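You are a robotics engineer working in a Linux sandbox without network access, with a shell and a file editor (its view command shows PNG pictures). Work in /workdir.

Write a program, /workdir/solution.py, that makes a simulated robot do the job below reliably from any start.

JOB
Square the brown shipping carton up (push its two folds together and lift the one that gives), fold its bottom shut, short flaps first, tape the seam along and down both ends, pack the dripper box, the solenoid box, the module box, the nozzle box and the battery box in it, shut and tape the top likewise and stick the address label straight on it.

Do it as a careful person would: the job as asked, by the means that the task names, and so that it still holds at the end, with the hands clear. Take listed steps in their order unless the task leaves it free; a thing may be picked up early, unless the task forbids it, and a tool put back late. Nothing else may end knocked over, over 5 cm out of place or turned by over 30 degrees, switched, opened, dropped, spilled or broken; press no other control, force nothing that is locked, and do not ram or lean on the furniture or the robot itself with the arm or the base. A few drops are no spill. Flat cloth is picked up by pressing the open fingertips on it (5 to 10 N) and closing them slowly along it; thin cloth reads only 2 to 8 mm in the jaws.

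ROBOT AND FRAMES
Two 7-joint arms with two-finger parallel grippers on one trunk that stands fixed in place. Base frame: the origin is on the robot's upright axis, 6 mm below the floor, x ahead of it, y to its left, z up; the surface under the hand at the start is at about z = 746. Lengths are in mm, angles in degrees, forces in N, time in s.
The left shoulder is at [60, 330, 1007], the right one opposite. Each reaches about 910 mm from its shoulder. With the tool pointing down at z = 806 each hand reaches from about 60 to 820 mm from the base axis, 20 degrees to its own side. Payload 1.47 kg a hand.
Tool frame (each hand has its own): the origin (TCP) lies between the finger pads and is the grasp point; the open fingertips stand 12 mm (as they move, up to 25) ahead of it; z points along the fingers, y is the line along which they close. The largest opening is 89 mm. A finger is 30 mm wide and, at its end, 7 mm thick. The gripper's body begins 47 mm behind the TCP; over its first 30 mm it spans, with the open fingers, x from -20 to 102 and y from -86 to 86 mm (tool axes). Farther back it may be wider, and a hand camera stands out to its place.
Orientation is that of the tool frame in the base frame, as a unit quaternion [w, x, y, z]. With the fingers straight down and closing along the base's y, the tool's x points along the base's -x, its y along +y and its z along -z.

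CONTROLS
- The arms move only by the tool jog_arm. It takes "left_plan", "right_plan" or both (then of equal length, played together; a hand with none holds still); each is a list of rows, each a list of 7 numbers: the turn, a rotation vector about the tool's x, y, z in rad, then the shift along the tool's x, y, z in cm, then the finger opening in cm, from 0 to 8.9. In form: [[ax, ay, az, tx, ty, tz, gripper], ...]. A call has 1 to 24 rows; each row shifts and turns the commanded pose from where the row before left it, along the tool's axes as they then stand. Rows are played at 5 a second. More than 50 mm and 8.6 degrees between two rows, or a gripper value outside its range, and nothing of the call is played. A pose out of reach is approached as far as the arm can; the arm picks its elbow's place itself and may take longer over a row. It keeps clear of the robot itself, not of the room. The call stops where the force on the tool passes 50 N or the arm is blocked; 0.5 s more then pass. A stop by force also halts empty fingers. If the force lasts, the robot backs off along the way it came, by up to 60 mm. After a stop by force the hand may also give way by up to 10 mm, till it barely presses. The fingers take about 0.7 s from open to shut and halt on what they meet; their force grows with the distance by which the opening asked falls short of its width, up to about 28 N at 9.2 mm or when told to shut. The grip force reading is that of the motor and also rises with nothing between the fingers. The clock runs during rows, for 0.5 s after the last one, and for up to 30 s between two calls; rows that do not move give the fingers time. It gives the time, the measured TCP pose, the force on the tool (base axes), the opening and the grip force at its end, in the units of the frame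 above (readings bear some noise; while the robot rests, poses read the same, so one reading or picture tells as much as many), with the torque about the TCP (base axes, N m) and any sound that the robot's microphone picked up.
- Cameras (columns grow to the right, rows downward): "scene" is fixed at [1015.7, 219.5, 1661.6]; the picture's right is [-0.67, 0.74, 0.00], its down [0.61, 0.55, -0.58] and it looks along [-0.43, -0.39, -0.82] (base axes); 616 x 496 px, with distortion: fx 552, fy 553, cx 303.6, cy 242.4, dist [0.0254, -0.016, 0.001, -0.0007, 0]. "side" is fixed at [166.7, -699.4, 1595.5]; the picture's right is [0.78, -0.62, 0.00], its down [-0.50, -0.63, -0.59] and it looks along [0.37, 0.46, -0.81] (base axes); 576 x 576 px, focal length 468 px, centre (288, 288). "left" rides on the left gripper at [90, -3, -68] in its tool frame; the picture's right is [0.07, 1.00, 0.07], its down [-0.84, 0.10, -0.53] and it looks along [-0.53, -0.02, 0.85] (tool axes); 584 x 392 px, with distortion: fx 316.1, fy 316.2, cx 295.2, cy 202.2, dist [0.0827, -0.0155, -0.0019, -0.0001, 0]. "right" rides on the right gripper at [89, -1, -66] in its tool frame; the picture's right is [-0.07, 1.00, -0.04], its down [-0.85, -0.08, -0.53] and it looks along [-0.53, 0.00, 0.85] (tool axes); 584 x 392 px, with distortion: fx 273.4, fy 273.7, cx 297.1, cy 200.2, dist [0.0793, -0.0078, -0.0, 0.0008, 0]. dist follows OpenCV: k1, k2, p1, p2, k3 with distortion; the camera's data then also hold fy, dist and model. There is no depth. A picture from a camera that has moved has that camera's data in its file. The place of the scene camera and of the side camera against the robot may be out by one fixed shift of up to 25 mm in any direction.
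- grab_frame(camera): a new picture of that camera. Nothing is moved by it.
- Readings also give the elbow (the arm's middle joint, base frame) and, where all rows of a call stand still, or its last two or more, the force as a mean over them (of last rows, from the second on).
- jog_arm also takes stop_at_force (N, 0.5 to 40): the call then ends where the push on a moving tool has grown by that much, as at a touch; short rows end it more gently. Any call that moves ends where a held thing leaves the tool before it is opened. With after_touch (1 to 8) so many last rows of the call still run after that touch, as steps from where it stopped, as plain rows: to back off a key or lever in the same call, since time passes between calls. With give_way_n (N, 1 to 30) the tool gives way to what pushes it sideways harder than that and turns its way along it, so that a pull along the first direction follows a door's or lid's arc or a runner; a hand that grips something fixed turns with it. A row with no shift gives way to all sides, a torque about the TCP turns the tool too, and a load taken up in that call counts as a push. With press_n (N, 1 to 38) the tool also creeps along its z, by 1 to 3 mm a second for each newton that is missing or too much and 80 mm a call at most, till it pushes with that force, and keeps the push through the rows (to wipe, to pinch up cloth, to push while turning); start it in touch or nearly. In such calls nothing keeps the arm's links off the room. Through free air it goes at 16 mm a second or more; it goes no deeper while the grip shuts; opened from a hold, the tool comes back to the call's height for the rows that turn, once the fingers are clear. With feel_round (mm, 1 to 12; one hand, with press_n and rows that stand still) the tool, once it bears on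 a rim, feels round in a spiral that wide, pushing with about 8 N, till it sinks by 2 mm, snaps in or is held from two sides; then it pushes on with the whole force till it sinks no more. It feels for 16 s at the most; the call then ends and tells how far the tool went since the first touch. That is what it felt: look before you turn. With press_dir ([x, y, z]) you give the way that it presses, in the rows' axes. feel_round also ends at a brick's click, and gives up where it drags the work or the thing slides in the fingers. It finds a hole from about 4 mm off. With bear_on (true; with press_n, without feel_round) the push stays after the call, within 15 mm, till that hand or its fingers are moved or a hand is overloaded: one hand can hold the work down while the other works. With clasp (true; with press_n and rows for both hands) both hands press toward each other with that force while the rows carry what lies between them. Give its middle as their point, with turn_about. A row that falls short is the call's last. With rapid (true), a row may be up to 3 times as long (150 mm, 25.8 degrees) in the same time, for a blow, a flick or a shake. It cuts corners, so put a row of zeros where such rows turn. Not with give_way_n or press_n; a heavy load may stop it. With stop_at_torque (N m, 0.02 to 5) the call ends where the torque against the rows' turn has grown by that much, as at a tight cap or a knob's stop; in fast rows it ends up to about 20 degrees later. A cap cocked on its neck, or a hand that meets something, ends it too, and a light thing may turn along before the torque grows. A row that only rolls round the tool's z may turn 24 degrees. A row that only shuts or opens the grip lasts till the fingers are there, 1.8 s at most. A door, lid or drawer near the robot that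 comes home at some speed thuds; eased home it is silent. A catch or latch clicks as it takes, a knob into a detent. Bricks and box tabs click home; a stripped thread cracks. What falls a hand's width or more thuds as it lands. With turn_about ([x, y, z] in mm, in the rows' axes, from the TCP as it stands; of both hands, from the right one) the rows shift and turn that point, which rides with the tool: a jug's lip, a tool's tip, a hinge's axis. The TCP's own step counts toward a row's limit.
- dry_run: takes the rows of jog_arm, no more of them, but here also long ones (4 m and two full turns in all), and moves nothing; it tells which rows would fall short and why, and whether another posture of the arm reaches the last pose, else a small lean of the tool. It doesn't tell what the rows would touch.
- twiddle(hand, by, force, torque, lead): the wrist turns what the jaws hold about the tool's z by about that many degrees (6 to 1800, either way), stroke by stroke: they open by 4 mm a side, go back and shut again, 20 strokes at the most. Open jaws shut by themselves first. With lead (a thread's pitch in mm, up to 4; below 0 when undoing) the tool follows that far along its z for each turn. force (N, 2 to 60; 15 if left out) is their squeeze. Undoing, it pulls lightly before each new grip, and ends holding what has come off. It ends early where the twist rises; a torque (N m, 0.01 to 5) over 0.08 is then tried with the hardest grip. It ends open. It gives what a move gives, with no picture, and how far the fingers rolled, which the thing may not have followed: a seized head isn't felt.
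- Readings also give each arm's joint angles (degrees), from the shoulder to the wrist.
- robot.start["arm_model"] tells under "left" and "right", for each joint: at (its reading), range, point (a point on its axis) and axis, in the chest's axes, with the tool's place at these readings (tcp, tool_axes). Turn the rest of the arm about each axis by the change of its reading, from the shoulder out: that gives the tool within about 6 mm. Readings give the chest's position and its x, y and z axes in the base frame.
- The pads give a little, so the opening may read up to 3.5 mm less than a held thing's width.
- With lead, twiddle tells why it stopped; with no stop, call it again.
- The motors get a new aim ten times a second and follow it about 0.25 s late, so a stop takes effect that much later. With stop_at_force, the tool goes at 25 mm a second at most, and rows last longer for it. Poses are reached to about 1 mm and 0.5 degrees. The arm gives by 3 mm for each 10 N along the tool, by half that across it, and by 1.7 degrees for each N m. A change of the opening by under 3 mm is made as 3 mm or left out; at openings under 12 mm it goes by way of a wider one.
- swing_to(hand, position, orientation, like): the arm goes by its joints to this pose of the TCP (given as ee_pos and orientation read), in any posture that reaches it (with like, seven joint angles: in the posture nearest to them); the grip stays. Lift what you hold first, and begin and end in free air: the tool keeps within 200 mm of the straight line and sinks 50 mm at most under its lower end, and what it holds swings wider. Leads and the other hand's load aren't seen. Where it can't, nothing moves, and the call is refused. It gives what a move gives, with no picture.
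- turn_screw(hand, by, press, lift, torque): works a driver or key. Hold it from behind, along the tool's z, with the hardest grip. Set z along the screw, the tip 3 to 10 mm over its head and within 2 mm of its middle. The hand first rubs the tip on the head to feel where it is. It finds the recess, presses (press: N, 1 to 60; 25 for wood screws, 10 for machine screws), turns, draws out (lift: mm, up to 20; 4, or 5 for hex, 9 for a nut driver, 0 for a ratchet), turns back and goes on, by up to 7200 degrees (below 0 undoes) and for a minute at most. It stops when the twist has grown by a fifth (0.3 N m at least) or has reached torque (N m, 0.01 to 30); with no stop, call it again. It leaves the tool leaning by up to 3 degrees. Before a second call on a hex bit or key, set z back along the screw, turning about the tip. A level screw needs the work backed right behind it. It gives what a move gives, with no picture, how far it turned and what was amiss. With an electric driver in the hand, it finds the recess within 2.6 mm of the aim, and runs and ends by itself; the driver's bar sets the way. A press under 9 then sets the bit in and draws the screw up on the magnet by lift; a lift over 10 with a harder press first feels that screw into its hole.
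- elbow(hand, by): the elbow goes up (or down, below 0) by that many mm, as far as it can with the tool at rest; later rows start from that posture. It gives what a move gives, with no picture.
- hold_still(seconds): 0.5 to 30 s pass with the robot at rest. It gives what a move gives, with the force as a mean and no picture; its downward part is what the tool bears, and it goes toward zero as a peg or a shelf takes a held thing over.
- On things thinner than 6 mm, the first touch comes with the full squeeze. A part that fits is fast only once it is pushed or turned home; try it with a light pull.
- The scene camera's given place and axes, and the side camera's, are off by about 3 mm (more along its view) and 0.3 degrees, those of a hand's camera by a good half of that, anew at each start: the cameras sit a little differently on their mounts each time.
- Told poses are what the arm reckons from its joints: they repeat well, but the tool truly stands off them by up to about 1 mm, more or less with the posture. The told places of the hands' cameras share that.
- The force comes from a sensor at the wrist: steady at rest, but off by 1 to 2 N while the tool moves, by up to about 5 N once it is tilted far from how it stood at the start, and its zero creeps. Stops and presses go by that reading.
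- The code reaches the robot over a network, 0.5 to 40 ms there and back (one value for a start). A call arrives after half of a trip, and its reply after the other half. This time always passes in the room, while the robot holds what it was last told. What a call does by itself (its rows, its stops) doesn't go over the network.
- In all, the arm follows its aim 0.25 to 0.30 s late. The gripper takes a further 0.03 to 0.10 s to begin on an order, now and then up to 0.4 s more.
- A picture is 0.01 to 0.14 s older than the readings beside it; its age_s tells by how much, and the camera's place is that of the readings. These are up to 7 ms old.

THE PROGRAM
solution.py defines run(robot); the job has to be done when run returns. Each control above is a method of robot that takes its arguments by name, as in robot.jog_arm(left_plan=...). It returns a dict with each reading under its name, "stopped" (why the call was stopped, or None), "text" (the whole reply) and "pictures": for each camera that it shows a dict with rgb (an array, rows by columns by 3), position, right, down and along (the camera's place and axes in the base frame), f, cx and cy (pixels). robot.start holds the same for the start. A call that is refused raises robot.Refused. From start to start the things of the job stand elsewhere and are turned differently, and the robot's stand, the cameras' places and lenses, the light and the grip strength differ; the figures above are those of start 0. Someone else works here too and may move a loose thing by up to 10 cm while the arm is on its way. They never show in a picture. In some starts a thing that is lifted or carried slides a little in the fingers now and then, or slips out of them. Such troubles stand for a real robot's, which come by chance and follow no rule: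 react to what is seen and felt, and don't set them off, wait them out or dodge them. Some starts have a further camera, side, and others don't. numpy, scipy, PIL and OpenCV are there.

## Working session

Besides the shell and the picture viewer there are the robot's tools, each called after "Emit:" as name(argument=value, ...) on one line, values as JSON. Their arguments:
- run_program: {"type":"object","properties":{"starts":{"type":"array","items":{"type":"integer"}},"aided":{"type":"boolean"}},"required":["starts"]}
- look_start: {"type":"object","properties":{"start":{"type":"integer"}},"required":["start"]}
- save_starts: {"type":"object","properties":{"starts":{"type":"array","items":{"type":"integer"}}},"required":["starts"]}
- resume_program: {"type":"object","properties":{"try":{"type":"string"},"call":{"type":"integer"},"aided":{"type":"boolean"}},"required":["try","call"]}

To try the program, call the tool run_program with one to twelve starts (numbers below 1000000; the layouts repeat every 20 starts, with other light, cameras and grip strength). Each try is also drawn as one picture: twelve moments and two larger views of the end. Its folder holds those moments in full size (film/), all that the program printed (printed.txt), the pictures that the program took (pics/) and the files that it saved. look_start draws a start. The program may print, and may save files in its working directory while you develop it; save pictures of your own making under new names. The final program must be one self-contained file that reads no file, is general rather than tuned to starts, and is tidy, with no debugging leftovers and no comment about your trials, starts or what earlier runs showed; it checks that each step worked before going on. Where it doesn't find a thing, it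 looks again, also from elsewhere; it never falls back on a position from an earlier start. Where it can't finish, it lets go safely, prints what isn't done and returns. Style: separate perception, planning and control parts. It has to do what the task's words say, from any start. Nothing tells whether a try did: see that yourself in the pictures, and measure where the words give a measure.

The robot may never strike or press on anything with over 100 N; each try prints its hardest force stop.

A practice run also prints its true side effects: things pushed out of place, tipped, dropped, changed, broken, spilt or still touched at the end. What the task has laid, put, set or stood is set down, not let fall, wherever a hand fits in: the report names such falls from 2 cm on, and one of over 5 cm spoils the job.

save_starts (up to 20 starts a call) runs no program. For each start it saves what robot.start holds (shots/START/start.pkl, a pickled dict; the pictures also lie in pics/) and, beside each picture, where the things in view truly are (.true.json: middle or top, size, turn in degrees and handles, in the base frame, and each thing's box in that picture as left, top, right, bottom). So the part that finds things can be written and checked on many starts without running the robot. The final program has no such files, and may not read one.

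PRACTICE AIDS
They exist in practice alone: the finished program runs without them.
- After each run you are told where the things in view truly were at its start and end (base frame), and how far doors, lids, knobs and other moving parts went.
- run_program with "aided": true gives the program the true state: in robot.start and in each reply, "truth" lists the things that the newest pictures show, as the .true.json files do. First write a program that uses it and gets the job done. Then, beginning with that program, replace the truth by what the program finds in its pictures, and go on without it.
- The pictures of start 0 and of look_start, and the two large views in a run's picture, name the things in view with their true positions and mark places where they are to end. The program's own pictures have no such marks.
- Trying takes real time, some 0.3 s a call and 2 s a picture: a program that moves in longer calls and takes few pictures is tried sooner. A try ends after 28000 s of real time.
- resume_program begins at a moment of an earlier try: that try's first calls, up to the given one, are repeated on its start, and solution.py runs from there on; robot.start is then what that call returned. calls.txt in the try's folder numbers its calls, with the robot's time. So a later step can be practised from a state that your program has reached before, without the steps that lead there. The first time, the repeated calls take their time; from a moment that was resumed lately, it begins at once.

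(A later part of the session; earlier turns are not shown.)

```bash
cd /workdir && cat parts/20_perception.py parts/22_things.py
```

```text
# ======================================================================================
# PERCEPTION
# ======================================================================================

def sample_pixels(image, pixels):
    flat = pixels.astype(np.float32).reshape(-1, 2)
    values = cv2.remap(image, np.pad(flat, ((0, -len(flat) % 1024), (0, 0))).reshape(-1, 1024, 2), None, cv2.INTER_LINEAR)
    return values.reshape((-1,) + image.shape[2:])[:len(flat)].reshape(pixels.shape[:-1] + image.shape[2:])


class View:
    """One picture together with the camera that took it."""

    def __init__(self, picture):
        self.rgb = np.asarray(picture["rgb"])
        self.position = vec(*picture["position"])
        self.axes = np.array([picture["right"], picture["down"], picture["along"]], float)
        self.K = np.array([[picture["f"], 0, picture["cx"]],
                           [0, picture.get("fy", picture["f"]), picture["cy"]], [0, 0, 1.]])
        self.distortion = vec(*picture.get("dist", np.zeros(5)))
        red, green, blue = np.log(cv2.GaussianBlur(self.rgb.astype(np.float32), (0, 0), 0.7) + 8).transpose(2, 0, 1)
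        self.tones = np.dstack([(red + green + blue) / 3, red - green, green - blue])
        self.free = np.zeros(self.rgb.shape[:2], np.float32)
        self.masks = None
        self.uncover()

    def depth(self, points):
        return (points - self.position) @ self.axes[2]

    def project(self, points):
        local = (np.asarray(points, float) - self.position) @ self.axes.T
        depth = np.maximum(local[..., 2], 1e-3)
        x, y = local[..., 0] / depth, local[..., 1] / depth
        r2 = np.minimum(x * x + y * y, 2.5)
        k1, k2, p1, p2, k3 = self.distortion
        gain = 1 + r2 * (k1 + r2 * (k2 + r2 * k3))
        x, y = np.clip(x, -9, 9), np.clip(y, -9, 9)
        return np.stack([self.K[0, 0] * (x * gain + 2 * p1 * x * y + p2 * (r2 + 2 * x * x)) + self.K[0, 2],
                         self.K[1, 1] * (y * gain + p1 * (r2 + 2 * y * y) + 2 * p2 * x * y) + self.K[1, 2]], -1)

    def rays(self, pixels):
        flat = cv2.undistortPoints(np.asarray(pixels, float).reshape(-1, 1, 2), self.K, self.distortion).reshape(-1, 2)
        return np.column_stack([flat, np.ones(len(flat))]) @ self.axes

    def on_level(self, pixels, z):
        rays = self.rays(pixels)
        return self.position + rays * ((z - self.position[2]) / rays[:, 2:])

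    def sample(self, points, image):
        """An image of the picture's size at an array of points."""
        return sample_pixels(image, self.project(points))

    def sees(self, points):
        return self.sample(points, self.free) > 0.99

    def uncover(self):
        self.free[2:-2, 2:-2] = 1

    def cover(self, blocks):
        """Mark what some blocks hide."""
        for block in blocks:
            points = block._replace(half=block.half + 2).points(25)
            points = points[self.depth(points) > 25]
            if len(points) > 2:
                cv2.fillConvexPoly(self.free, cv2.convexHull(self.project(points).astype(np.int32)), 0)


def level_grid(origin, yaw, along, across):
    """Points on the level of the origin, by their distances along a heading and to its left."""
    return origin + np.asarray(along)[:, None, None] * heading(yaw) + np.asarray(across)[None, :, None] * heading(yaw + 90)


Edge = namedtuple("Edge", "yaw distance")


def bench_edge(views, level, yaws, distances):
    """The line, by its outward heading and its distance from the robot, past which warm wood gives way to grey."""
    found = []
    for yaw in yaws:
        grid = level_grid(Z * level, yaw, distances, np.arange(-1000, 1000, 16))
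        total = np.zeros(len(distances) - 3)
        for view in views:
            warmth, seen = view.sample(grid, view.tones)[..., 1:].sum(-1), view.sees(grid)
            beyond = np.maximum.accumulate(np.where(seen, warmth, -1)[::-1])[::-1]
            total += (np.clip(warmth[:-3] - beyond[3:], 0, 0.15) * (seen[:-3] & seen[3:] & (beyond[3:] < 0.3))).sum(1)
        total = ndimage.uniform_filter1d(total, 3)
        found.append((total.max(), Edge(yaw, distances[total.argmax():][:4].mean())))
    strength, edge = max(found)
    if strength < 0.8:
        raise Failed("an edge of the bench is not to be seen")
    return edge


def find_bench(views, level):
    """The bench, from its left end and its front edge."""
    end = bench_edge(views, level, np.arange(56, 125.), np.arange(250, 1000, 4.))
    front = bench_edge(views, level, end.yaw + np.arange(85, 96.), np.arange(-560, -120, 4.))
    return spanning((-front.distance, 730 - front.distance), (end.distance - 1400, end.distance), (level - 100, level),
                    R=rot(Z, front.yaw - 180))


COLOURS = {"dripper": (-0.45, 0.42), "solenoid": (0.68, 0.12), "module": (-0.45, 0.02), "nozzle": (-0.28, -0.40),
           "battery": (0.14, 0.9), "tape": (0.42, 0.66), "grey": (0.0, 0.0)}


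def wood_tone(view):
    warm = view.tones[(view.free > 0) & (view.tones[..., 1:].sum(-1) > 0.2)]
    return np.median(warm, 0) if len(warm) > 500 else vec(4.7, 0.16, 0.26)


def colour_masks(view):
    """For each of the known colours, and for wood or board, the pixels that are nearest to it."""
    if view.masks is None:
        wood = wood_tone(view)
        cast = np.clip(wood[1:] - (0.15, 0.24), -0.12, 0.12) / 2
        palette = {**{name: cast + colour for name, colour in COLOURS.items()}, "wood": wood[1:]}
        nearest = np.argmin([np.square(view.tones[..., 1:] - colour.astype(np.float32)).sum(-1) for colour in palette.values()], 0)
        view.masks = {name: nearest == i for i, name in enumerate(palette)}
        view.masks["white"] = view.masks["grey"] & (view.tones[..., 0] > wood[0] + 0.15)
        view.masks["dark"] = view.masks["grey"] & (view.tones[..., 0] < wood[0] - 0.15)
    return view.masks


def blobs(view, mask, z, least_area):
    """The middles of a mask's patches on a level, with their areas there."""
    mask = cv2.morphologyEx((mask * view.free).astype(np.uint8), cv2.MORPH_OPEN, np.ones((3, 3)))
    _, _, stats, middles = cv2.connectedComponentsWithStats(mask)
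    if len(middles) < 2:
        return []
    points = view.on_level(middles[1:], z)
    areas = stats[1:, cv2.CC_STAT_AREA] * (view.depth(points) / view.K[0, 0]) ** 2
    return [(area, point) for area, point in zip(areas, points)
            if area > least_area and 0 < view.depth(point) < 900 and point[0] > 150]


def seeds(views, masks, z, least_area, apart, most):
    """A few separate places where the masks have large patches."""
    found = []
    for _, point in sorted((blob for pair in zip(views, masks) for blob in blobs(*pair, z, least_area)), key=lambda b: -b[0]):
        if all(norm(point - other) > apart for other in found):
            found.append(point)
    return found[:most]


class Outlines:
    """Tells how much weight of some pictures lies within the outlines of convex shapes."""

    def __init__(self, views, weights):
        self.views = views
        self.sums = [np.pad(np.cumsum(weight * view.free, 1, dtype=np.float32), ((1, 1), (0, 0)))
                     for view, weight in zip(views, weights)]

    def weight(self, points, about):
        """The weight within the outline of some points, per square mm at the distance of `about`."""
        total = 0.0
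        for view, sums in zip(self.views, self.sums):
            if view.depth(about) > 60:
                hull = cv2.convexHull(view.project(points).astype(np.float32))[:, 0]
                sides = np.roll(hull, -1, 0) - hull
                pixels = hull + sides * np.linspace(1 / 64, 63 / 64, 32)[:, None, None] + (-0.5, 1)
                running = ndimage.map_coordinates(sums, pixels.T[::-1], order=1, mode="nearest").mean(1)
                total += running @ sides[:, 1] * (view.depth(about) / view.K[0, 0]) ** 2
        return total


def climb(score, starts, steps, keep=2):
    """The best score near the most promising starts, and the parameters that give it."""
    results = []
    for start in sorted(starts, key=score)[-keep:]:
        simplex = np.vstack([np.zeros(len(steps)), np.eye(len(steps))])
        result = optimize.minimize(lambda x: -score(start + x * steps), simplex[0], method="Nelder-Mead",
                                   options={"initial_simplex": simplex, "xatol": 0.02, "fatol": np.inf, "maxfev": 250})
        results.append((-result.fun, start + result.x * steps))
    return max(results, key=score_of)


def share(views, name, points):
    """The largest part of some points that one of the views shows in a colour."""
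    return max(np.mean(view.sees(points) * view.sample(points, colour_masks(view)[name].astype(np.float32))) for view in views)


def box_outlines(views, name):
    return Outlines(views, [1.15 * masks[name] - 0.85 * masks["wood"] + 0.3 * masks["white"] - 0.15 for masks in map(colour_masks, views)])


def find_box(views, name, level, elsewhere=()):
    """A box that lies on any of its faces, outside some blocks; None if it is not to be seen."""
    found = []
    for seed in seeds(views, [colour_masks(view)[name] for view in views], level + 25, 500, 50, 5):
        if any(block.distance(seed) < 0 for block in elsewhere):
            continue
        seeing = [view for view in views if view.sees(seed[None])[0]] or views
        outlines = box_outlines(seeing, name)
        for order, odds in (((0, 1, 2), 1.0), ((0, 2, 1), 0.93), ((1, 2, 0), 0.93)):
            def box(x):
                half = BOX_SIZES[name][list(order)] * np.clip(x[3], 0.88, 1.12) / 2
                return placed(x, level + half[2], x[2], half)
            score, best = climb(lambda x: outlines.weight(box(x).corners(), seed),
                                [vec(*seed[:2], yaw, 1) for yaw in range(0, 180, 15)], vec(6, 6, 8, 0.05))
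            if share(seeing, name, box(best).points(8)) > 0.3:
                found.append((odds * score / len(seeing), box(best)))
    return max(found, key=score_of, default=(0, None))[1]


def box_lies_at(view, name, box):
    """Whether a picture from between the fingers shows a box where it was seen before."""
    outlines, start = box_outlines([view], name), vec(*box.centre[:2], box.yaw)
    score, best = climb(lambda x: outlines.weight(placed(x, box.centre[2], x[2], box.half).corners(), box.centre), [start], vec(6, 6, 8))
    box_lies_at.r = score, (at_height(best, 0) - at_height(start, 0)) @ box.R, best[2] - start[2]
    return score > 0 and norm((best - start)[:2]) < 10


def circle(radius):
    return radius * np.array([heading(angle) for angle in range(0, 361, 15)])


def red_parts(gun, handle_from=-150):
    """The face of the hub, and the handle."""
    parts = (GUN_ROLL + circle(38) - 26 * Z, spanning((handle_from, -24), (6.5, 26.5), (-14, 14)).corners())
    return [gun.centre + part @ gun.R.T for part in parts]


def red_cores(gun):
    return [part.mean(0) + (part - part.mean(0)) * 0.7 for part in red_parts(gun)]


def gun_offset(view, gun):
    """How far the gun between the fingers has shifted along and across its handle, and how much it droops."""
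    view.uncover()
    outlines = Outlines([view], [2.0 * colour_masks(view)["solenoid"] - 1])
    score, best = climb(lambda x: sum(outlines.weight(part, gun.centre) for part in red_parts(drooped(gun, *x), -95)),
                        [vec(along, 0, droop) for along in range(-30, 31, 10) for droop in range(-8, 45, 4)], vec(3, 1, 2))
    return best if score > 1500 else np.full(3, np.inf)


def find_gun(views, level):
    def gun_of(x):
        R = rot(Z, x[2]) @ rot(X, 180)
        return Block(at_height(x, level + GUN_HALF[2]) - R @ GUN_ROLL, R, GUN_HALF)

    outlines = Outlines(views, [2.0 * colour_masks(view)["solenoid"] - 1 for view in views])
    found = []
    for seed in seeds(views, [colour_masks(view)["solenoid"] for view in views], level + 56, 1500, 50, 4):
        score, best = climb(lambda x: sum(outlines.weight(part, seed) for part in red_parts(gun_of(x))),
                            [vec(*seed[:2], yaw) for yaw in range(0, 360, 6)], vec(5, 5, 3))
        if min(share(views, "solenoid", core) for core in red_cores(gun_of(best))) >= 0.5:
            found.append((score, gun_of(best)))
    return max(found, key=score_of, default=(0, None))[1]


def over_bench(view, bench):
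    """The pixels that look onto the bench, or onto something that stands on it."""
    mask = np.zeros(view.free.shape, np.uint8)
    points = Block(bench.at(0, 0, bench.half[2]), bench.R, (bench.half - 12) * (1, 1, 0)).points(20)
    cv2.fillConvexPoly(mask, cv2.convexHull(view.project(points[view.depth(points) > 100]).astype(np.int32)), 1)
    return mask > 0


def white_outlines(views):
    masks = [colour_masks(view)["white"].astype(np.uint8) for view in views]
    return Outlines(views, [2.0 * cv2.morphologyEx(mask, cv2.MORPH_CLOSE, np.ones((5, 5))) - 1 for mask in masks])


def label_lies_at(view, place):
    """Whether the label lies near a place and in line with it."""
    white, start = white_outlines([view]), vec(*place.centre[:2], place.yaw)
    score, best = climb(lambda x: white.weight(placed(x, place.centre[2], x[2], LABEL_HALF).corners(), place.centre),
                        [start], vec(6, 6, 5))
    return score > 2000 and (np.abs(best - start) < (20, 20, 7)).all()


def find_label(views, bench):
    """The white label on its dark feeder."""
    z = bench.at(0, 0, bench.half[2])[2] + 2 * FEEDER_HALF[2] + 0.4
    masks, zones = [colour_masks(view) for view in views], [over_bench(view, bench) for view in views]
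    white = white_outlines(views)
    dark = Outlines(views, [(2.0 * mask["dark"] - 1) * zone for mask, zone in zip(masks, zones)])
    found = []
    for seed in seeds(views, [mask["dark"] & zone for mask, zone in zip(masks, zones)], z, 1500, 80, 4):
        def score(x):
            label = placed(x, z, x[2], LABEL_HALF)
            feeder, hidden = feeder_under(label), Block(label.at(12, 0, 0), label.R, LABEL_HALF - 12 * X)
            return (white.weight(label.corners(), seed)
                    + 0.3 * (dark.weight(feeder.corners(), seed) - dark.weight(hidden.corners(), seed)))

        middles = [point for point in seeds(views, [mask["white"] for mask in masks], z, 2000, 25, 30) if norm(point - seed) < 110]
        if middles:
            value, best = climb(score, [vec(*point[:2], yaw) for point in middles for yaw in range(0, 360, 20)], vec(6, 6, 6), 3)
            label = placed(best, z, best[2], LABEL_HALF)
            rim = Block(label.at(72, 0, 0), label.R, vec(5, 45, 0))
            if share(views, "white", label.points(6)) > 0.35 and share(views, "dark", rim.points(5)) > 0.4:
                found.append((value, label))
    return max(found, key=score_of, default=(0, None))[1]


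def find_leaflet(views, bench):
    """The leaflet's stand, as a block behind the sheet that leans on it."""
    level, half = bench.at(0, 0, bench.half[2])[2], vec(60, 210, 148)
    zones = [over_bench(view, bench) for view in views]
    masks = [colour_masks(view)["grey"] & ~colour_masks(view)["dark"] & zone for view, zone in zip(views, zones)]
    outlines = Outlines(views, [(2.0 * mask - 1) * zone for mask, zone in zip(masks, zones)])

    def sheet(x, thickness):
        return spanning((0, thickness), (-half[1], half[1]), (0, 2 * half[2]), at_height(x, level), rot(Z, x[2]) @ rot(Y, 27))

    found = []
    for seed in seeds(views, masks, level, 15000, 120, 3):
        starts = [vec(*point[:2], yaw) for yaw in range(-40, 41, 10)
                  for point in level_grid(seed, yaw, (-170, -110, -50), (-120, -60, 0, 60, 120)).reshape(-1, 3)]
        found.append(climb(lambda x: outlines.weight(sheet(x, 0).points(150), bench.centre), starts, vec(25, 25, 5)))
    score, best = max(found, key=score_of, default=(0, None))
    return sheet(best, 2 * half[0]) if score > 0 else None
```

```bash
cd /workdir && cat parts/50_control.py parts/55_lookout.py parts/70_run.py
```

```text
# ======================================================================================
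# CONTROL
# ======================================================================================

class NoWay(Failed):
    """An arm cannot get to where it is wanted."""


Load = namedtuple("Load", "name source grasp")
Load.__doc__ = "A thing in a hand: its block as it lay, and the pose and width with which it was gripped."


class Hands:
    """Moves the two hands by poses in the base frame and keeps their readings."""

    # ahead of the base, to its left, and over the shoulder
    PARKING = {LEFT: ((410, 330, 90), (410, 230, 90), (380, 330, 330), (380, 250, 450)),
               RIGHT: ((410, -450, 90), (410, -300, 90), (280, -660, 90))}

    def __init__(self, robot):
        self.robot = robot
        self.reading = robot.start
        self.planner = MotionPlanner(robot.start)
        self.aim = {hand: opened(self.pose(hand), WIDE) for hand in OTHER}
        self.loads = {}

    def call(self, control, **arguments):
        reply = getattr(self.robot, control)(**arguments)
        if "left_ee_pos" in reply:
            self.reading = reply
        return reply

    def pose(self, hand):
        w, x, y, z = self.reading[hand + "_orientation"]
        return Pose(vec(*self.reading[hand + "_ee_pos"]), Rotation.from_quat([x, y, z, w]).as_matrix(), self.width(hand))

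    def width(self, hand):
        return float(self.reading[hand + "_width"])

    def force(self, hand):
        return vec(*self.reading[hand + "_wrist_force"])

    def joints(self, hand):
        return vec(*self.reading[hand + "_joint angles"])

    def bulk(self, hand, path=None):
        """The room that an arm takes up now, or will take up on a path."""
        q = self.joints(hand)[None]
        if path is None:
            return self.planner.bulk(hand, q, self.width(hand))
        return self.planner.bulk(hand, self.planner.arms[hand].follow(q, self.planner.rows(path))[0][0], path[-1].g)

    def view(self, picture):
        """A picture, with the parts marked that show the robot itself."""
        view = View(picture)
        for hand in OTHER:
            pose, (centres, radii, _) = self.pose(hand), self.bulk(hand)
            view.cover(block.carried_by(pose) for block in hand_blocks(pose.g))
            view.cover(Block(centres[0, i], view.axes.T, vec(1, 1, 0.5) * radii[i]) for i in range(len(Arm.ARM_RADII)))
        return view

    def look(self, camera):
        return self.view(self.call("grab_frame", camera=camera)["pictures"][camera])

    def wait(self, seconds):
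        self.call("hold_still", seconds=float(seconds))

    def resync(self, hand):
        self.aim[hand] = opened(self.pose(hand), self.aim[hand].g)

    @staticmethod
    def row(start, goal):
        twist = Rotation.from_matrix(start.R.T @ goal.R).as_rotvec()
        return [*twist.tolist(), *(start.R.T @ (goal.p - start.p) / 10).tolist(), float(goal.g) / 10]

    def load(self, hand, name, balls):
        """Note that a hand has gripped one of the obstacles; balls in the tool's frame cover it from now on."""
        self.loads[hand] = Load(name, self.planner.obstacles.pop(name), opened(self.aim[hand], self.width(hand)))
        self.planner.loads[hand] = balls

    def unload(self, hand):
        """Note that what a hand held now lies under it."""
        name, source, grasp = self.loads.pop(hand)
        now = source.relative_to(grasp).carried_by(self.pose(hand))
        self.planner.obstacles[name] = Block(at_height(now.centre, source.centre[2]), rot(Z, now.yaw - source.yaw) @ source.R, source.half)
        self.planner.loads[hand] = None

    def check(self, trouble):
        """Raise what has gone wrong in a move. Fingers that only pressed on a thing may report it lost, which is harmless."""
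        if "blocked" in trouble or "leant on" in trouble:
            self.planner.mind_wall(self.bulk(LEFT))
        lost = "left the tool" in trouble
        for hand, load in list(self.loads.items()):
            if lost and f"({OTHER[hand]} hand)" not in trouble or max(self.width(hand), 6) < load.grasp.g - 3:
                self.unload(hand)
                raise Failed(f"the {load.name} has slipped out of the fingers")
        if trouble and not lost:
            raise Failed(trouble)

    def move(self, paths, step=40.0, touch=None):
        """Play paths, given by hand, at `step` mm a row. With `touch`, stop at that force and tell so.

        A hand that carries a load keeps its grip, whatever opening the poses have.
        """
        paths = {hand: [path] if isinstance(path, Pose) else path for hand, path in paths.items()}
        for hand in paths.keys() & self.loads.keys():
            paths[hand] = [opened(pose, self.aim[hand].g) for pose in paths[hand]]
        rows = densify(self.aim, paths, step, 8)
        options = {} if touch is None else {"stop_at_force": float(touch)}
        count = len(next(iter(rows.values())))
        size = math.ceil(count / math.ceil(count / 24))
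        for first in range(0, count, size):
            part = {hand: [self.aim[hand]] + rows[hand][first:first + size] for hand in paths}
            plans = {hand + "_plan": list(map(self.row, poses, poses[1:])) for hand, poses in part.items()}
            reply = self.call("jog_arm", **plans, **options)
            self.aim.update({hand: poses[-1] for hand, poses in part.items()})
            trouble = reply["stopped"] or next((key for key in reply if "out of reach" in key or "leant on" in key), "")
            aims = dict(self.aim)
            for hand in OTHER if trouble else ():
                self.resync(hand)
            if touch and ("as much as was asked" in trouble or "force on the tool" in trouble):
                return True
            self.check(trouble)
            if trouble:
                played = first + int(re.search(r"row (\d+)", trouble)[1]) - 1
                return self.move({**aims, **{hand: rows[hand][played:] for hand in paths}}, step, touch)
        return False

    def play(self, *stages):
        """Play stages one after the other, and tell whether a touch ended them."""
        return any(self.move(stage.paths, step=stage.step, touch=stage.touch) for stage in stages)

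    def bear(self, hand, direction, force, unloaded, travel):
        """Creep till a hand pushes with a force. Unlike a stop at a touch, this keeps the other hand's push."""
        gone = 0.0
        for _ in range(16):
            missing = force - (unloaded - self.force(hand)) @ direction
            if abs(missing) < 0.2 * force:
                return
            step = 3.0 if missing > 0.85 * force else float(np.clip(missing / 1.8, -4, 4))
            gone += step
            if gone > travel:
                break
            self.shift(hand, direction * step)
        raise Failed(f"the {hand} hand finds nothing firm to press on")

    def shift(self, hand, by, **options):
        return self.move({hand: shifted(self.aim[hand], by)}, **options)

    def grip(self, hand, opening):
        self.move({hand: [opened(self.aim[hand], opening)] * 2})
        return self.width(hand)

    def grip_gently(self, hand, width):
        """Close on a thing of about this width with some 12 N; tells whether it is there."""
        asked = width - 2
        while self.grip(hand, asked) > width - 9:
            if self.width(hand) - asked > 4:
                return self.width(hand) < width + 7
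            asked = self.width(hand) - 5.5
        return False

    def settle(self, hand, pose):
        """In free air, take out what the hand stands off a pose."""
        actual = self.pose(hand)
        if norm(actual.p - pose.p) > 1.3 or angle_between(actual.R, pose.R) > 0.6 or self.aim[hand].g != pose.g:
            self.resync(hand)
            self.move({hand: pose})

    def swing(self, hand, goal):
        """Go to a posture by the joints, in stretches short enough to be foreseen; tells whether it got there."""
        start = self.joints(hand)
        length = np.abs((goal - start) * (1, 1, 1, 1, 0.7, 0.7, 0.4)).max()
        if length < 32:
            place, turn = self.planner.arms[hand].forward(goal)[:2]
            x, y, z, w = Rotation.from_matrix(turn).as_quat().tolist()
            with contextlib.suppress(self.robot.Refused):
                reply = self.call("swing_to", hand=hand, position=place.tolist(), orientation=[w, x, y, z], like=goal.tolist())
                self.resync(hand)
                self.check(reply["stopped"] or "")
                if not reply["stopped"]:
                    return np.abs(self.joints(hand) - goal).max() < 15
        return length > 10 and self.swing(hand, (start + goal) / 2) and self.swing(hand, goal)

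    def approach(self, hand, paths, touched=(), beside=None, again=True):
        """Bring a hand through free air to the start of one of some paths, in a posture that suits all of it.

        `beside` is where the other arm will be meanwhile, if not where it is. Returns the path's index.
        """
        planner, other, start = self.planner, self.bulk(OTHER[hand]), self.joints(hand)
        beside = beside or other.padded(20)
        for index, path in enumerate(paths):
            way = planner.straight_way(hand, self.joints(hand), self.aim[hand], path, other, beside, touched)
            if way:
                self.move({hand: way}, step=45)
                self.settle(hand, path[0])
                return index
        for index, path in enumerate(paths):
            for trail in planner.best_trails(hand, path, self.joints(hand), beside, touched)[0][:4]:
                way = planner.joint_way(hand, self.joints(hand), trail[0], self.width(hand), other)
                if way and all(self.swing(hand, posture) for posture in way):
                    self.settle(hand, path[0])
                    return index
        if again and norm(self.joints(hand) - start) > 5:
            return self.approach(hand, paths, touched, beside, False)
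        raise NoWay(f"the {hand} arm finds no clear way")

    def park(self, hand, beside=None):
        """Take a hand out of the other's way, up and to its own side."""
        here, level = self.aim[hand], Z * self.planner.arms[hand].shoulder
        turns = sorted((frame(X * lean - Z, heading(yaw)) for lean in (0, 0.5, 2) for yaw in range(0, 360, 45)),
                       key=lambda R: angle_between(R, here.R))
        self.approach(hand, [[Pose(level + spot, R, here.g)] for spot in self.PARKING[hand] for R in turns[:8]], (), beside)

    def reach(self, hand, paths, touched=()):
        """Like `approach`, but the other hand is idle and makes way if it has to."""
        try:
            return self.approach(hand, paths, touched)
        except NoWay:
            bulks = (self.planner.expected_bulk(hand, path, self.joints(hand), touched) for path in paths)
            self.park(OTHER[hand], next((bulk.padded(30) for bulk in bulks if bulk), None))
            return self.approach(hand, paths, touched)

    def withdraw(self, hand, height):
        """Raise a hand straight up to a height, or as far as it gets."""
        self.resync(hand)
        with contextlib.suppress(Failed):
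            self.shift(hand, Z * max(height - self.aim[hand].p[2], 1), step=20)

    def approach_both(self, paths, touched=()):
        """Bring both hands to the starts of paths that they are to play together."""
        touched = (*touched, LEFT, RIGHT)
        for first, clear_away in ((LEFT, False), (RIGHT, False), (LEFT, True), (RIGHT, True)):
            second = OTHER[first]
            expected = self.planner.expected_bulk(second, paths[second], self.joints(second), touched)
            if expected is None:
                break
            try:
                if clear_away:
                    self.park(second)
                self.approach(first, [paths[first]], touched, expected)
                self.approach(second, [paths[second]], touched, self.bulk(first, paths[first]))
                return
            except NoWay:
                continue
        raise NoWay("the arms find no clear way")


BENCH_UNDER_SHOULDERS = 267     # a first guess, good to some cm; the height is then felt
WALL_GAP = 51                   # from the bench's left end to the wall
SURVEY_SPOTS = ((RIGHT, 510, -530), (RIGHT, 480, -180), (LEFT, 470, 190))
FURTHER_SPOTS = ((LEFT, 370, 170), (LEFT, 640, 100), (RIGHT, 640, -350), (RIGHT, 400, -620), (LEFT, 480, 320))


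class Lookout:
    """Takes the hands' cameras to the things, and keeps the scene up to date."""

    def __init__(self, hands, scene):
        self.hands, self.scene = hands, scene

    def picture(self, hand, target, reach, slant=0.0, bias=np.zeros(3)):
        """A picture of a point from above, slanting away from the shoulder at least as much as asked."""
        away = unit(at_height(target - self.hands.planner.arms[hand].shoulder, 0))
        self.hands.approach(hand, [[pose] for more in (0, 0.25, 0.6)
                                   for pose in viewing_poses(target, reach, away * (slant + more) + bias - Z, self.hands.aim[hand])])
        return self.hands.look(hand)

    def pictures(self, hand, target, reach, slant=0.0, bias=np.zeros(3)):
        """One picture of a point, then further ones from elsewhere for as long as they are wanted."""
        for farther, aside in ((0, 0 * X), (60, 0.3 * Y), (60, -0.3 * Y), (130, 0.25 * X)):
            with contextlib.suppress(NoWay):
                yield self.picture(hand, target, reach + farther, slant, bias + aside)

    def overviews(self, spots):
        for hand, x, y in spots:
            with contextlib.suppress(NoWay):
                yield self.picture(hand, vec(x, y, self.scene.level), 470, bias=X * (x - 390) / 650)

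    # ---- the whole bench ----

    def note_all(self, views):
        """Find all things in some views; returns the names of those that are not to be seen."""
        scene, level = self.scene, self.scene.level
        bench = scene.bench = find_bench(views, level)
        label, gun = find_label(views, bench), find_gun(views, level)
        found = {"carton": find_flat_carton(views, level), "gun": gun, "leaflet": find_leaflet(views, bench),
                 "label": label, "feeder": label and feeder_under(label),
                 **{name: find_box(views, name, level, [gun] if gun else []) for name in BOX_SIZES}}
        scene.obstacles.update({name: block for name, block in found.items() if block},
                               bench=bench._replace(half=bench.half + (10, 300, 0)),
                               wall=spanning((-3000, 3000), (bench.half[1] + WALL_GAP, 3000), (0, 3000), bench.centre, bench.R),
                               back=spanning((bench.half[0], 3000), (-3000, 3000), (0, 3000), bench.centre, bench.R))
        return [name for name, block in found.items() if not block]

    def feel_level(self, views):
        """The height of the bench, by a touch on a bare spot of it."""
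        hands = self.hands
        for spot in free_spots(self.scene.bench, self.scene.things(), vec(500, -100, 0), 45)[:120:4]:
            hand, patch = LEFT if spot[1] > 0 else RIGHT, Block(spot, np.eye(3), vec(30, 30, 0)).points(6)
            if norm(spot - hands.planner.arms[hand].shoulder) > 720 or share(views, "wood", patch) < 0.97:
                continue
            poses = [tip_pose(spot, R) for R in upright_turns(hands.aim[hand])]
            try:
                pose = poses[hands.approach(hand, [from_above(pose, 120) for pose in poses], ("bench",))]
            except NoWay:
                continue
            hands.move({hand: shifted(pose, Z * 35)})
            touched = hands.move({hand: shifted(pose, -Z * 35)}, step=2, touch=3)
            level = hands.pose(hand).p[2] - tip_reach(0)
            hands.shift(hand, Z * 120)
            if touched:
                return level
        raise Failed("the height of the bench cannot be felt")

    def survey(self):
        hands, scene = self.hands, self.scene
        level = scene.level = hands.planner.arms[LEFT].shoulder[2] - BENCH_UNDER_SHOULDERS
        views = [hands.look(hand) for hand in OTHER]
        end = bench_edge(views, level, np.arange(56, 125.), np.arange(250, 1000, 4.))
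        scene.obstacles.update(wall=spanning((end.distance + WALL_GAP - 10, 3000), (-3000, 3000), (0, 3000), R=rot(Z, end.yaw)),
                               bench=spanning((0, 3000), (-3000, 3000), (0, level + 110)),
                               back=spanning((620, 3000), (-3000, 3000), (0, level + 300)))
        views += self.overviews(SURVEY_SPOTS)
        self.note_all(views)
        scene.level = self.feel_level(views)
        further = self.overviews(FURTHER_SPOTS)
        while (missing := self.note_all(views)) and (view := next(further, None)):
            views.append(view)
        if set(missing) - {"leaflet"}:
            raise Failed("not to be seen: " + ", ".join(missing))

    # ---- single things ----

    def locate(self, name, find, free_hands, reach=320):
        """Look closely at a thing where it was last seen; if it is gone, look around for it."""
        def close_look(target):
            hand = min(free_hands, key=lambda hand: norm(target - self.hands.planner.arms[hand].shoulder) + 150 * OUTWARD[hand])
            if OTHER[hand] in free_hands and norm((self.hands.pose(OTHER[hand]).p - target)[:2]) < 200:
                hand = OTHER[hand]
            return next(filter(None, map(find, self.pictures(hand, target, reach))), None)

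        target = self.scene.obstacles[name].centre
        spots = [spot for spot in SURVEY_SPOTS[::-1] + FURTHER_SPOTS if spot[0] in free_hands]
        thing = close_look(target) or next(filter(None, map(find, self.overviews(spots))), None)
        if not thing:
            raise Failed(f"the {name} is not to be seen")
        if norm(thing.centre - target) > 70:
            thing = close_look(thing.centre) or thing
        self.scene.obstacles[name] = thing
        return thing

    def flat_carton(self):
        return self.locate("carton", lambda view: find_flat_carton([view], self.scene.level), [RIGHT], 430)

    def gun(self):
        return self.locate("gun", lambda view: find_gun([view], self.scene.level), [RIGHT], 340)

    def label(self):
        label = self.locate("label", lambda view: find_label([view], self.scene.bench), [LEFT], 280)
        self.scene.obstacles["feeder"] = feeder_under(label)
        return label

    def box(self, name):
        def find(view):
            view.cover([self.scene.obstacles["carton"]])
            return find_box([view], name, self.scene.level, [self.scene.obstacles["gun"]])

        return self.locate(name, find, list(OTHER))

    def carton(self, hand, state):
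        """Find the erect carton anew; returns the picture and the angle by which the walls are askew."""
        scene, bulk = self.scene, self.scene.obstacles["carton"]
        if state == "tube":
            views = self.pictures(hand, bulk.at(-40, 0, bulk.half[2]), 340, bias=bulk.R[:, 0] * 0.65)
        else:
            views = self.pictures(hand, bulk.at(0, 0, bulk.half[2]), 300, 0.22)
        for view in views:
            if found := fit_carton(view, state, scene.carton):
                scene.note_carton(found[0], state in ("shut", "taped"))
                return view, found[1]
        raise Failed(f"the carton is not to be seen as it should be now ({state})")

    def packed(self, hand, names):
        """Look into the carton and note where some boxes lie in it."""
        scene, names = self.scene, list(names)
        first = self.carton(hand, "open")[0]
        floor = scene.carton.centre[2] + Packing.FLOOR
        for view in itertools.chain([first], self.pictures(hand, scene.carton.centre, 400)):
            for name in list(names):
                box = find_box([view], name, floor, [scene.obstacles["gun"]])
                if box and scene.in_carton(box):
                    scene.packed[name] = box
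                    names.remove(name)
            if not names:
                return
        raise Failed(f"the {names[0]} box is not to be seen in the carton")

    def tape_holds(self):
        """Whether the flaps stay shut, with tape along the seam and down both ends."""
        view = self.carton(LEFT, "taped")[0]
        carton = self.scene.carton
        u, n = carton.R[:, 0], carton.R[:, 1]
        checks = [shows_tape(view, (carton.at(-100, 0, LID), carton.at(100, 0, LID)), n)]
        for hand, side in OUTWARD.items():
            tab = carton.at(side * END, 0, LID - 20), carton.at(side * END, 0, LID - 36)
            with contextlib.suppress(NoWay):
                checks.append(shows_tape(self.picture(hand, tab[0], 260, bias=-side * u * 0.7), tab, n))
        return all(checks)



def run(robot):
    job = Job(Hands(robot))
    steps = job.steps()
    for index, (_, step) in enumerate(steps):
        try:
            step()
        except (Failed, robot.Refused) as trouble:
            job.let_go()
            print(f"gave up: {trouble}")
            print("not done: " + "; ".join(name for name, _ in steps[index:]))
            return
    job.clear_hands()
    print("the carton is packed, taped and labelled")
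```

```bash
cd /workdir && cat parts/10_geometry.py
```

```text
"""Erect, pack, tape and label a shipping carton with two arms.

The file has five parts: geometry, perception, planning, control and the job itself.
Lengths are in mm, angles in degrees and forces in N, all in the robot's base frame.
"""
import contextlib
import copy
import itertools
import math
import re
from collections import namedtuple
from functools import lru_cache, partial

import cv2
import numpy as np
from scipy import ndimage, optimize
from scipy.spatial import distance
from scipy.spatial.transform import Rotation

# ======================================================================================
# GEOMETRY
# ======================================================================================

LEFT, RIGHT = "left", "right"
OTHER = {LEFT: RIGHT, RIGHT: LEFT}
OUTWARD = {LEFT: -1, RIGHT: 1}
X, Y, Z = np.eye(3)
WIDE = 89.0

Pose = namedtuple("Pose", "p R g")
Pose.__doc__ = "Place of the TCP, axes of the tool (columns) and finger opening."


class Failed(Exception):
    """A step of the job cannot be done or did not work."""


def score_of(pair):
    return pair[0]


def vec(*values):
    return np.array(values, float)


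def norm(v):
    return float(np.linalg.norm(v))


def unit(v):
    return np.asarray(v, float) / norm(v)


def sind(angle):
    return math.sin(math.radians(angle))


def cosd(angle):
    return math.cos(math.radians(angle))


def heading(yaw):
    return vec(cosd(yaw), sind(yaw), 0)


def yaw_of(v):
    return math.degrees(math.atan2(v[1], v[0]))


def wrap(angle, period=360.0):
    return (angle + period / 2) % period - period / 2


def at_height(p, z):
    return vec(p[0], p[1], z)


def rot(axis, angle):
    return Rotation.from_rotvec(unit(axis) * math.radians(angle)).as_matrix()


def frame(z, x):
    """Axes with the given z and with x as near to the given one as can be."""
    z = unit(z)
    x = unit(x - z * np.dot(x, z))
    return np.column_stack([x, np.cross(z, x), z])


def angle_between(Ra, Rb):
    return math.degrees(Rotation.from_matrix(Ra.T @ Rb).magnitude())


def shifted(pose, by):
    return pose._replace(p=pose.p + by)


def opened(pose, opening):
    return pose._replace(g=opening)


def turned(pose, R, about):
    return Pose(about + R @ (pose.p - about), R @ pose.R, pose.g)


def tip_reach(opening):
    """How far the fingertips stand ahead of the TCP; they swing on 55 mm links."""
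    return math.sqrt(55.0 ** 2 - (opening / 2 - 9.5) ** 2) - 29.6


def tip_pose(point, R, opening=0.0, x=0.0, y=0.0):
    """The pose that brings the spot (x, y) of the plane of the fingertips to a point."""
    return Pose(point - R @ vec(x, y, tip_reach(opening)), R, opening)


def touching(point, normal, R, opening=0.0):
    """The pose in which the fingertips touch a plane, their middle right over a point of it."""
    proud = np.abs(normal @ R[:, :2]) @ vec(15, opening / 2 + 7)
    return tip_pose(point + normal * proud, R, opening)


def densify(starts, paths, step, turn):
    """Cut the paths of one or two hands into equally many rows that are short enough."""
    rows = {hand: [] for hand in paths}
    last = dict(starts)
    for i in range(max(map(len, paths.values()))):
        goal = {hand: path[min(i, len(path) - 1)] for hand, path in paths.items()}
        count = max(1, *(math.ceil(max(norm(goal[h].p - last[h].p) / step,
                                       angle_between(last[h].R, goal[h].R) / turn) - 1e-6) for h in paths))
        for hand in paths:
            a, b = last[hand], goal[hand]
            twist = Rotation.from_matrix(a.R.T @ b.R).as_rotvec()
            for t in np.arange(1, count + 1) / count:
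                rows[hand].append(Pose(a.p + (b.p - a.p) * t, a.R @ Rotation.from_rotvec(twist * t).as_matrix(), b.g))
        last = goal
    return rows


class Block(namedtuple("Block", "centre R half")):
    """A cuboid: its middle, its axes (columns) and half of its size along each."""

    def distance(self, points):
        beyond = np.abs((points - self.centre) @ self.R) - self.half
        return np.linalg.norm(np.maximum(beyond, 0), axis=-1) + np.minimum(beyond.max(-1), 0)

    def corners(self):
        return self.centre + np.array(list(itertools.product((-1, 1), repeat=3))) * self.half @ self.R.T

    def points(self, pitch):
        ticks = [np.linspace(-h, h, 1 + math.ceil(2 * h / pitch)) for h in self.half]
        return self.centre + np.array(list(itertools.product(*ticks))) @ self.R.T

    @property
    def yaw(self):
        return yaw_of(self.R[:, 0])

    def at(self, x, y, z):
        return self.centre + self.R @ vec(x, y, z)

    def relative_to(self, pose):
        return Block(pose.R.T @ (self.centre - pose.p), pose.R.T @ self.R, self.half)

    def carried_by(self, pose):
        return Block(pose.p + pose.R @ self.centre, pose.R @ self.R, self.half)

    def carrier(self, centre, R, opening=0.0):
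        """For a block given in the tool's frame, the pose that brings it to a place."""
        return Pose(centre - R @ self.R.T @ self.centre, R @ self.R.T, opening)


def spanning(x, y, z, origin=np.zeros(3), R=np.eye(3)):
    """The block that covers three ranges of a frame."""
    ranges = np.array([x, y, z], float)
    return Block(origin + R @ ranges.mean(1), R, np.abs(ranges[:, 1] - ranges[:, 0]) / 2)


def hand_blocks(opening):
    """The gripper in the tool's frame: tips, fingers, links, knuckles, then body, plug, camera and wrist."""
    tip, inner, outer = tip_reach(opening), opening / 2, 52 + 0.38 * opening
    steps = ((inner + 7, (tip - 9, tip)), (inner + 13, (-47, tip - 9)), (inner + 21, (-47, tip - 42)),
             (inner + 32, (-55, tip - 50)), (outer, (-80, -33 - opening * .2)))
    jaws = [spanning((-15, 15), (side * inner, side * y), z) for y, z in steps for side in (-1, 1)]
    return jaws + [spanning((-23, 23), (-51, 51), (-155, -47)), spanning((-57, 37), (-20, 20), (-119, -83)),
                   spanning((73, 110), (-13, 13), (-100, -66)), spanning((-38, 38), (-38, 38), (-295, -119))]


# The carton's frame lies in the middle of its four walls: x along the seam, from left to right, z up.
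END, SIDE, LID = 112.0, 92.0, 48.0
FLAP, SHORT_HINGE, LONG_HINGE = 90.0, 42.0, 46.0
LYING, STANDING, UPRIGHT = 93.0, 137.0, 49.0
FLAT_HALF, TAPE = vec(201, 137, 6), 24.0

# The tape gun's frame, as it lies: x along the handle toward the roller, z down.
# In the fingers it may droop about GUN_PIVOT, till the hand leans by GUN_REST against it.
GUN_HALF, GUN_GRIP, GUN_ROLL, GUN_ROLLER = vec(154, 63, 29), vec(-58, 16.5, 0), vec(38, -9, 0), vec(143, 52, 0)
GUN_PIVOT, GUN_REST = vec(-40, 16.5, 18), 46

# The label's x runs from its free end toward the back of the feeder.
LABEL_HALF, FEEDER_HALF, LABEL_BEND = vec(57, 45.5, 0.2), vec(59, 60, 37.5), 38.0

BOX_SIZES = {"dripper": vec(80, 50, 40), "solenoid": vec(75, 44, 44), "module": vec(70, 45, 34),
             "nozzle": vec(65, 42, 30), "battery": vec(60, 54, 22)}


def placed(point, z, yaw, half):
    return Block(at_height(point, z), rot(Z, yaw), half)


def carton_at(point, z, yaw):
    return placed(point, z, yaw, vec(END, SIDE, LID))


def gun_blocks(gun):
    """The handle, the roll and the nose."""
    return [spanning(x, y, (-29, 29), gun.centre, gun.R)
            for x, y in (((-154, -16), (3, 30)), ((-17, 93), (-39, 45)), ((8, 68), (-64, 45)), ((93, 156), (0, 65)))]


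def drooped(gun, along, across, droop):
    R = gun.R @ rot(Y, -droop)
    return Block(gun.at(*(GUN_PIVOT + (along, across, 0))) - R @ GUN_PIVOT, R, GUN_HALF)


def label_blocks(label):
    """The label with a rim around it, and the space under it, which is not to be reached from above."""
    return [Block(label.at(0, 0, -FEEDER_HALF[2]), label.R, at_height(LABEL_HALF + 5, FEEDER_HALF[2]))]


def feeder_under(label):
    return Block(label.at(25.5, 0, -FEEDER_HALF[2]), label.R, FEEDER_HALF)
```

```bash
cd /workdir && grep -n "def \|^class " parts/40_moves.py parts/45_scene.py parts/30_planning.py && sed -n '/^def gun_grasps/,/^class Packing/p' parts/40_moves.py | head -130
```

```text
parts/40_moves.py:5:def whole(stages):
parts/40_moves.py:13:def both(pose_of, *arguments):
parts/40_moves.py:18:def sweep(first, last, step=10):
parts/40_moves.py:22:def leaning(x, lean):
parts/40_moves.py:27:def viewing_poses(target, reach, direction, near):
parts/40_moves.py:35:def upright_turns(near):
parts/40_moves.py:39:def room_at(points, bench, things):
parts/40_moves.py:45:def free_spots(bench, things, near, radius):
parts/40_moves.py:53:def spread_out(places, ideal, scale, suits, most):
parts/40_moves.py:63:def hand_points(opening):
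parts/40_moves.py:67:def hand_gap(poses, blocks):
parts/40_moves.py:73:def from_above(pose, height=110):
parts/40_moves.py:77:def dragged(flat, goal):
parts/40_moves.py:83:def dragging_stages(flat, goal, flips):
parts/40_moves.py:87:    def finger(hand, carton, above=0):
parts/40_moves.py:96:def fold_offsets(flat, things):
parts/40_moves.py:98:    def room(hand, offset):
parts/40_moves.py:105:def squaring_stages(flat, slide, flips, offsets):
parts/40_moves.py:112:    def finger(hand, angle, along, up, tilt):
parts/40_moves.py:117:    def at_fold(hand, angle, squeeze=0, above=0):
parts/40_moves.py:123:    def at_wall(angle, radius, tilt=45):
parts/40_moves.py:126:    def on_top(angle, above=0):
parts/40_moves.py:142:def tipping_stages(start, goal, level, azimuth, turn, flip):
parts/40_moves.py:145:    def clasp(hand, share, z, gap=-10):
parts/40_moves.py:161:def tipping_variants(start, goal, level, turn):
parts/40_moves.py:167:class Flaps:
parts/40_moves.py:175:    def __init__(self, carton):
parts/40_moves.py:180:    def point(self, out, angle, radius, along=0):
parts/40_moves.py:185:    def on_face(self, out, angle, R, along=0):
parts/40_moves.py:189:    def by_edge(self, out, along, turn_at):
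parts/40_moves.py:194:    def short(self, hand, angle):
parts/40_moves.py:195:        def turn_at(angle):
parts/40_moves.py:201:    def off_short(self, hand, angle):
parts/40_moves.py:205:    def across_short(self, above):
parts/40_moves.py:210:    def far(self):
parts/40_moves.py:211:        def turn_at(angle):
parts/40_moves.py:216:    def near(self):
parts/40_moves.py:218:        def turn_at(angle):
parts/40_moves.py:224:    def on_seam(self, above):
parts/40_moves.py:227:    def on_corner(self, above):
parts/40_moves.py:230:    def to_seam(self):
parts/40_moves.py:233:    def to_corner(self):
parts/40_moves.py:236:    def left_path(self):
parts/40_moves.py:241:def gun_grasps(gun):
parts/40_moves.py:246:def gun_as_held():
parts/40_moves.py:251:def gun_balls(held):
parts/40_moves.py:256:class TapeRun:
parts/40_moves.py:265:    def __init__(self, carton, held):
parts/40_moves.py:269:    def pose(self, along, up, slope):
parts/40_moves.py:275:    def place(self, pose):
parts/40_moves.py:279:    def lead_in(self):
parts/40_moves.py:282:    def climb(self, wall):
parts/40_moves.py:286:    def first_half(self, top):
parts/40_moves.py:289:    def second_half(self, top):
parts/40_moves.py:294:    def descent(self, wall):
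parts/40_moves.py:297:    def cut(self):
parts/40_moves.py:302:    def path(self):
parts/40_moves.py:307:class Packing:
parts/40_moves.py:316:    def __init__(self, carton, packed):
parts/40_moves.py:320:    def local(self, points):
parts/40_moves.py:323:    def spots(self, half):
parts/40_moves.py:334:    def setting(self, held, spot, turn):
parts/40_moves.py:345:    def paths(self, held):
parts/40_moves.py:356:def box_grasp(box, turn, lean, offset):
parts/40_moves.py:364:def with_room(grasps, neighbours):
parts/40_moves.py:371:def pinching(point, ahead, pitch, flip):
parts/40_moves.py:377:def label_path(label, pitch, flip):
parts/40_moves.py:383:class Labelling:
parts/40_moves.py:386:    def __init__(self, carton, side, flip):
parts/40_moves.py:390:    def laying(self):
parts/40_moves.py:396:    def leaving(self):
parts/40_moves.py:400:    def path(self):
parts/40_moves.py:403:    def pressing(self, along, across=0, above=0):
parts/45_scene.py:9:def least(margins):
parts/45_scene.py:19:def first_good(rated, enough=16):
parts/45_scene.py:29:def ranked(rated, enough=12):
parts/45_scene.py:34:def chosen(rated, wanted, enough=14):
parts/45_scene.py:41:class Scene:
parts/45_scene.py:44:    def __init__(self, planner):
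parts/45_scene.py:49:    def things(self, *left_out):
parts/45_scene.py:55:    def carton_bulk(self, carton, shut=False):
parts/45_scene.py:60:    def note_carton(self, carton, shut=False):
parts/45_scene.py:63:    def in_carton(self, box):
parts/45_scene.py:66:    def margin(self, stages):
parts/45_scene.py:72:    def safest(self, variants):
parts/45_scene.py:77:    def squaring(self, flat):
parts/45_scene.py:81:        def rated():
parts/45_scene.py:92:    def dragging(self, flat):
parts/45_scene.py:98:        def flat_at(place):
parts/45_scene.py:101:        def suits(place):
parts/45_scene.py:105:        def rated():
parts/45_scene.py:116:    def tipping(self, start, goal, turn):
parts/45_scene.py:119:    def taping(self, carton):
parts/45_scene.py:126:    def work_places(self, height):
parts/45_scene.py:130:        def suits(place):
parts/45_scene.py:139:    def standing_place(self):
parts/45_scene.py:141:        def margins(carton):
parts/45_scene.py:147:    def turning(self):
parts/45_scene.py:149:        def margins(lying, upright, turn):
parts/45_scene.py:161:    def setting(self, hand, held):
parts/45_scene.py:166:    def packing_holds(self, box):
parts/45_scene.py:171:    def packing_grips(self, name, box, holds):
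parts/45_scene.py:177:    def boxes_in_the_way(self):
parts/45_scene.py:183:    def relay(self, name, box, holds, near):
parts/45_scene.py:190:        def rated():
parts/45_scene.py:204:    def label_paths(self, carton):
parts/30_planning.py:5:class Arm:
parts/30_planning.py:13:    def __init__(self, model, chest):
parts/30_planning.py:25:    def forward(self, q):
parts/30_planning.py:39:    def converge(self, q, pose, rounds):
parts/30_planning.py:53:    def postures(self, pose, near):
parts/30_planning.py:59:    def follow(self, q, rows):
parts/30_planning.py:69:    def balls(self, q, opening, load=None):
parts/30_planning.py:84:    def self_clearance(self, centres, radii):
parts/30_planning.py:94:class Bulk(namedtuple("Bulk", "centres radii late", defaults=(False,))):
parts/30_planning.py:97:    def padded(self, by):
parts/30_planning.py:101:class MotionPlanner:
parts/30_planning.py:108:    def __init__(self, start):
parts/30_planning.py:114:    def supposing(self, loads=(), **obstacles):
parts/30_planning.py:121:    def mind_wall(self, bulk):
parts/30_planning.py:129:    def rows(path, start=None):
parts/30_planning.py:132:    def bulk(self, hand, postures, opening):
parts/30_planning.py:136:    def clearance(self, hand, q, opening, other=None, touched=()):
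parts/30_planning.py:150:    def rate(self, hand, starts, rows, other=None, touched=()):
parts/30_planning.py:165:    def straight_way(self, hand, q, here, path, other, beside, touched):
parts/30_planning.py:175:    def joint_way(self, hand, start, goal, opening, other):
parts/30_planning.py:180:        def clear(a, b, gap_a, gap_b):
parts/30_planning.py:202:    def best_trails(self, hand, path, near, other=None, touched=()):
parts/30_planning.py:214:    def expected_bulk(self, hand, path, near, touched):
parts/30_planning.py:219:    def pairing(self, holding, working, near, touched):
parts/30_planning.py:230:    def margin(self, hand, path, touched=()):
def gun_grasps(gun):
    """The hand leans toward the handle's end, so that the handle comes to rest under the gripper."""
    return [Pose(gun.at(*GUN_GRIP), leaning(gun.R[:, 0], lean), 56) for lean in (44, 36, 28)]


def gun_as_held():
    gun = Block(np.zeros(3), rot(X, 180), GUN_HALF)
    return gun.relative_to(Pose(gun.at(*GUN_GRIP), leaning(X, GUN_REST), 0))


def gun_balls(held):
    spots = ((38, -9, 62), (100, 30, 32), (138, 45, 32), (-100, 15, 22), (-135, 15, 22))
    return np.array([[*held.at(x, y, 0), radius] for x, y, radius in spots])


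class TapeRun:
    """The way of the gun's roller: up the right wall, along the seam and down the left wall.

    A place on it is the distance to the left of the carton's middle, the height over the lid,
    and the slope of the handle.
    """

    WALL, TAB, STEEP, SHALLOW = END + 14, -42.0, 85, 42

    def __init__(self, carton, held):
        self.carton, self.held = carton, held
        self.ahead = -carton.R[:, 0]

    def pose(self, along, up, slope):
        x = -self.ahead * cosd(slope) - Z * sind(slope)
        y = self.ahead * sind(slope) - Z * cosd(slope)
        R = np.column_stack([x, y, np.cross(x, y)])
        return self.held.carrier(self.carton.at(-along, 0, LID + up) - R @ GUN_ROLLER, R)

    def place(self, pose):
        offset = self.held.carried_by(pose).at(*GUN_ROLLER) - self.carton.at(0, 0, LID)
        return offset @ self.ahead, offset[2]

    def lead_in(self):
        return [self.pose(-self.WALL - gap, up, self.STEEP) for gap, up in ((55, 40), (30, self.TAB), (7, self.TAB))]

    def climb(self, wall):
        places = ((wall, -2), (wall + 4, 4), (wall + 12, 7), (-85, 7))
        return [self.pose(along, up, self.STEEP) for along, up in places]

    def first_half(self, top):
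        return [self.pose(10, top, self.STEEP)]

    def second_half(self, top):
        places = ((105, top), (118, 8), (129, 4), (137, -5), (137, -18))
        return ([self.pose(10 + 95 * share, top, self.STEEP + (self.SHALLOW - self.STEEP) * share) for share in np.arange(1, 8) / 8]
                + [self.pose(along, up, self.SHALLOW) for along, up in places])

    def descent(self, wall):
        return [self.pose(wall, self.TAB, self.SHALLOW)]

    def cut(self):
        """Raising the handle while going back over the carton draws the blade through the tape."""
        return [self.pose(*place) for place in ((150, self.TAB, self.SHALLOW), (150, -20, self.SHALLOW), (165, 30, self.SHALLOW),
                                                (150, 70, self.STEEP), (-60, 80, self.STEEP))]

    def path(self):
        return (self.lead_in() + self.climb(-self.WALL) + self.first_half(7) + self.second_half(7)
                + self.descent(self.WALL) + self.cut())


class Packing:
```

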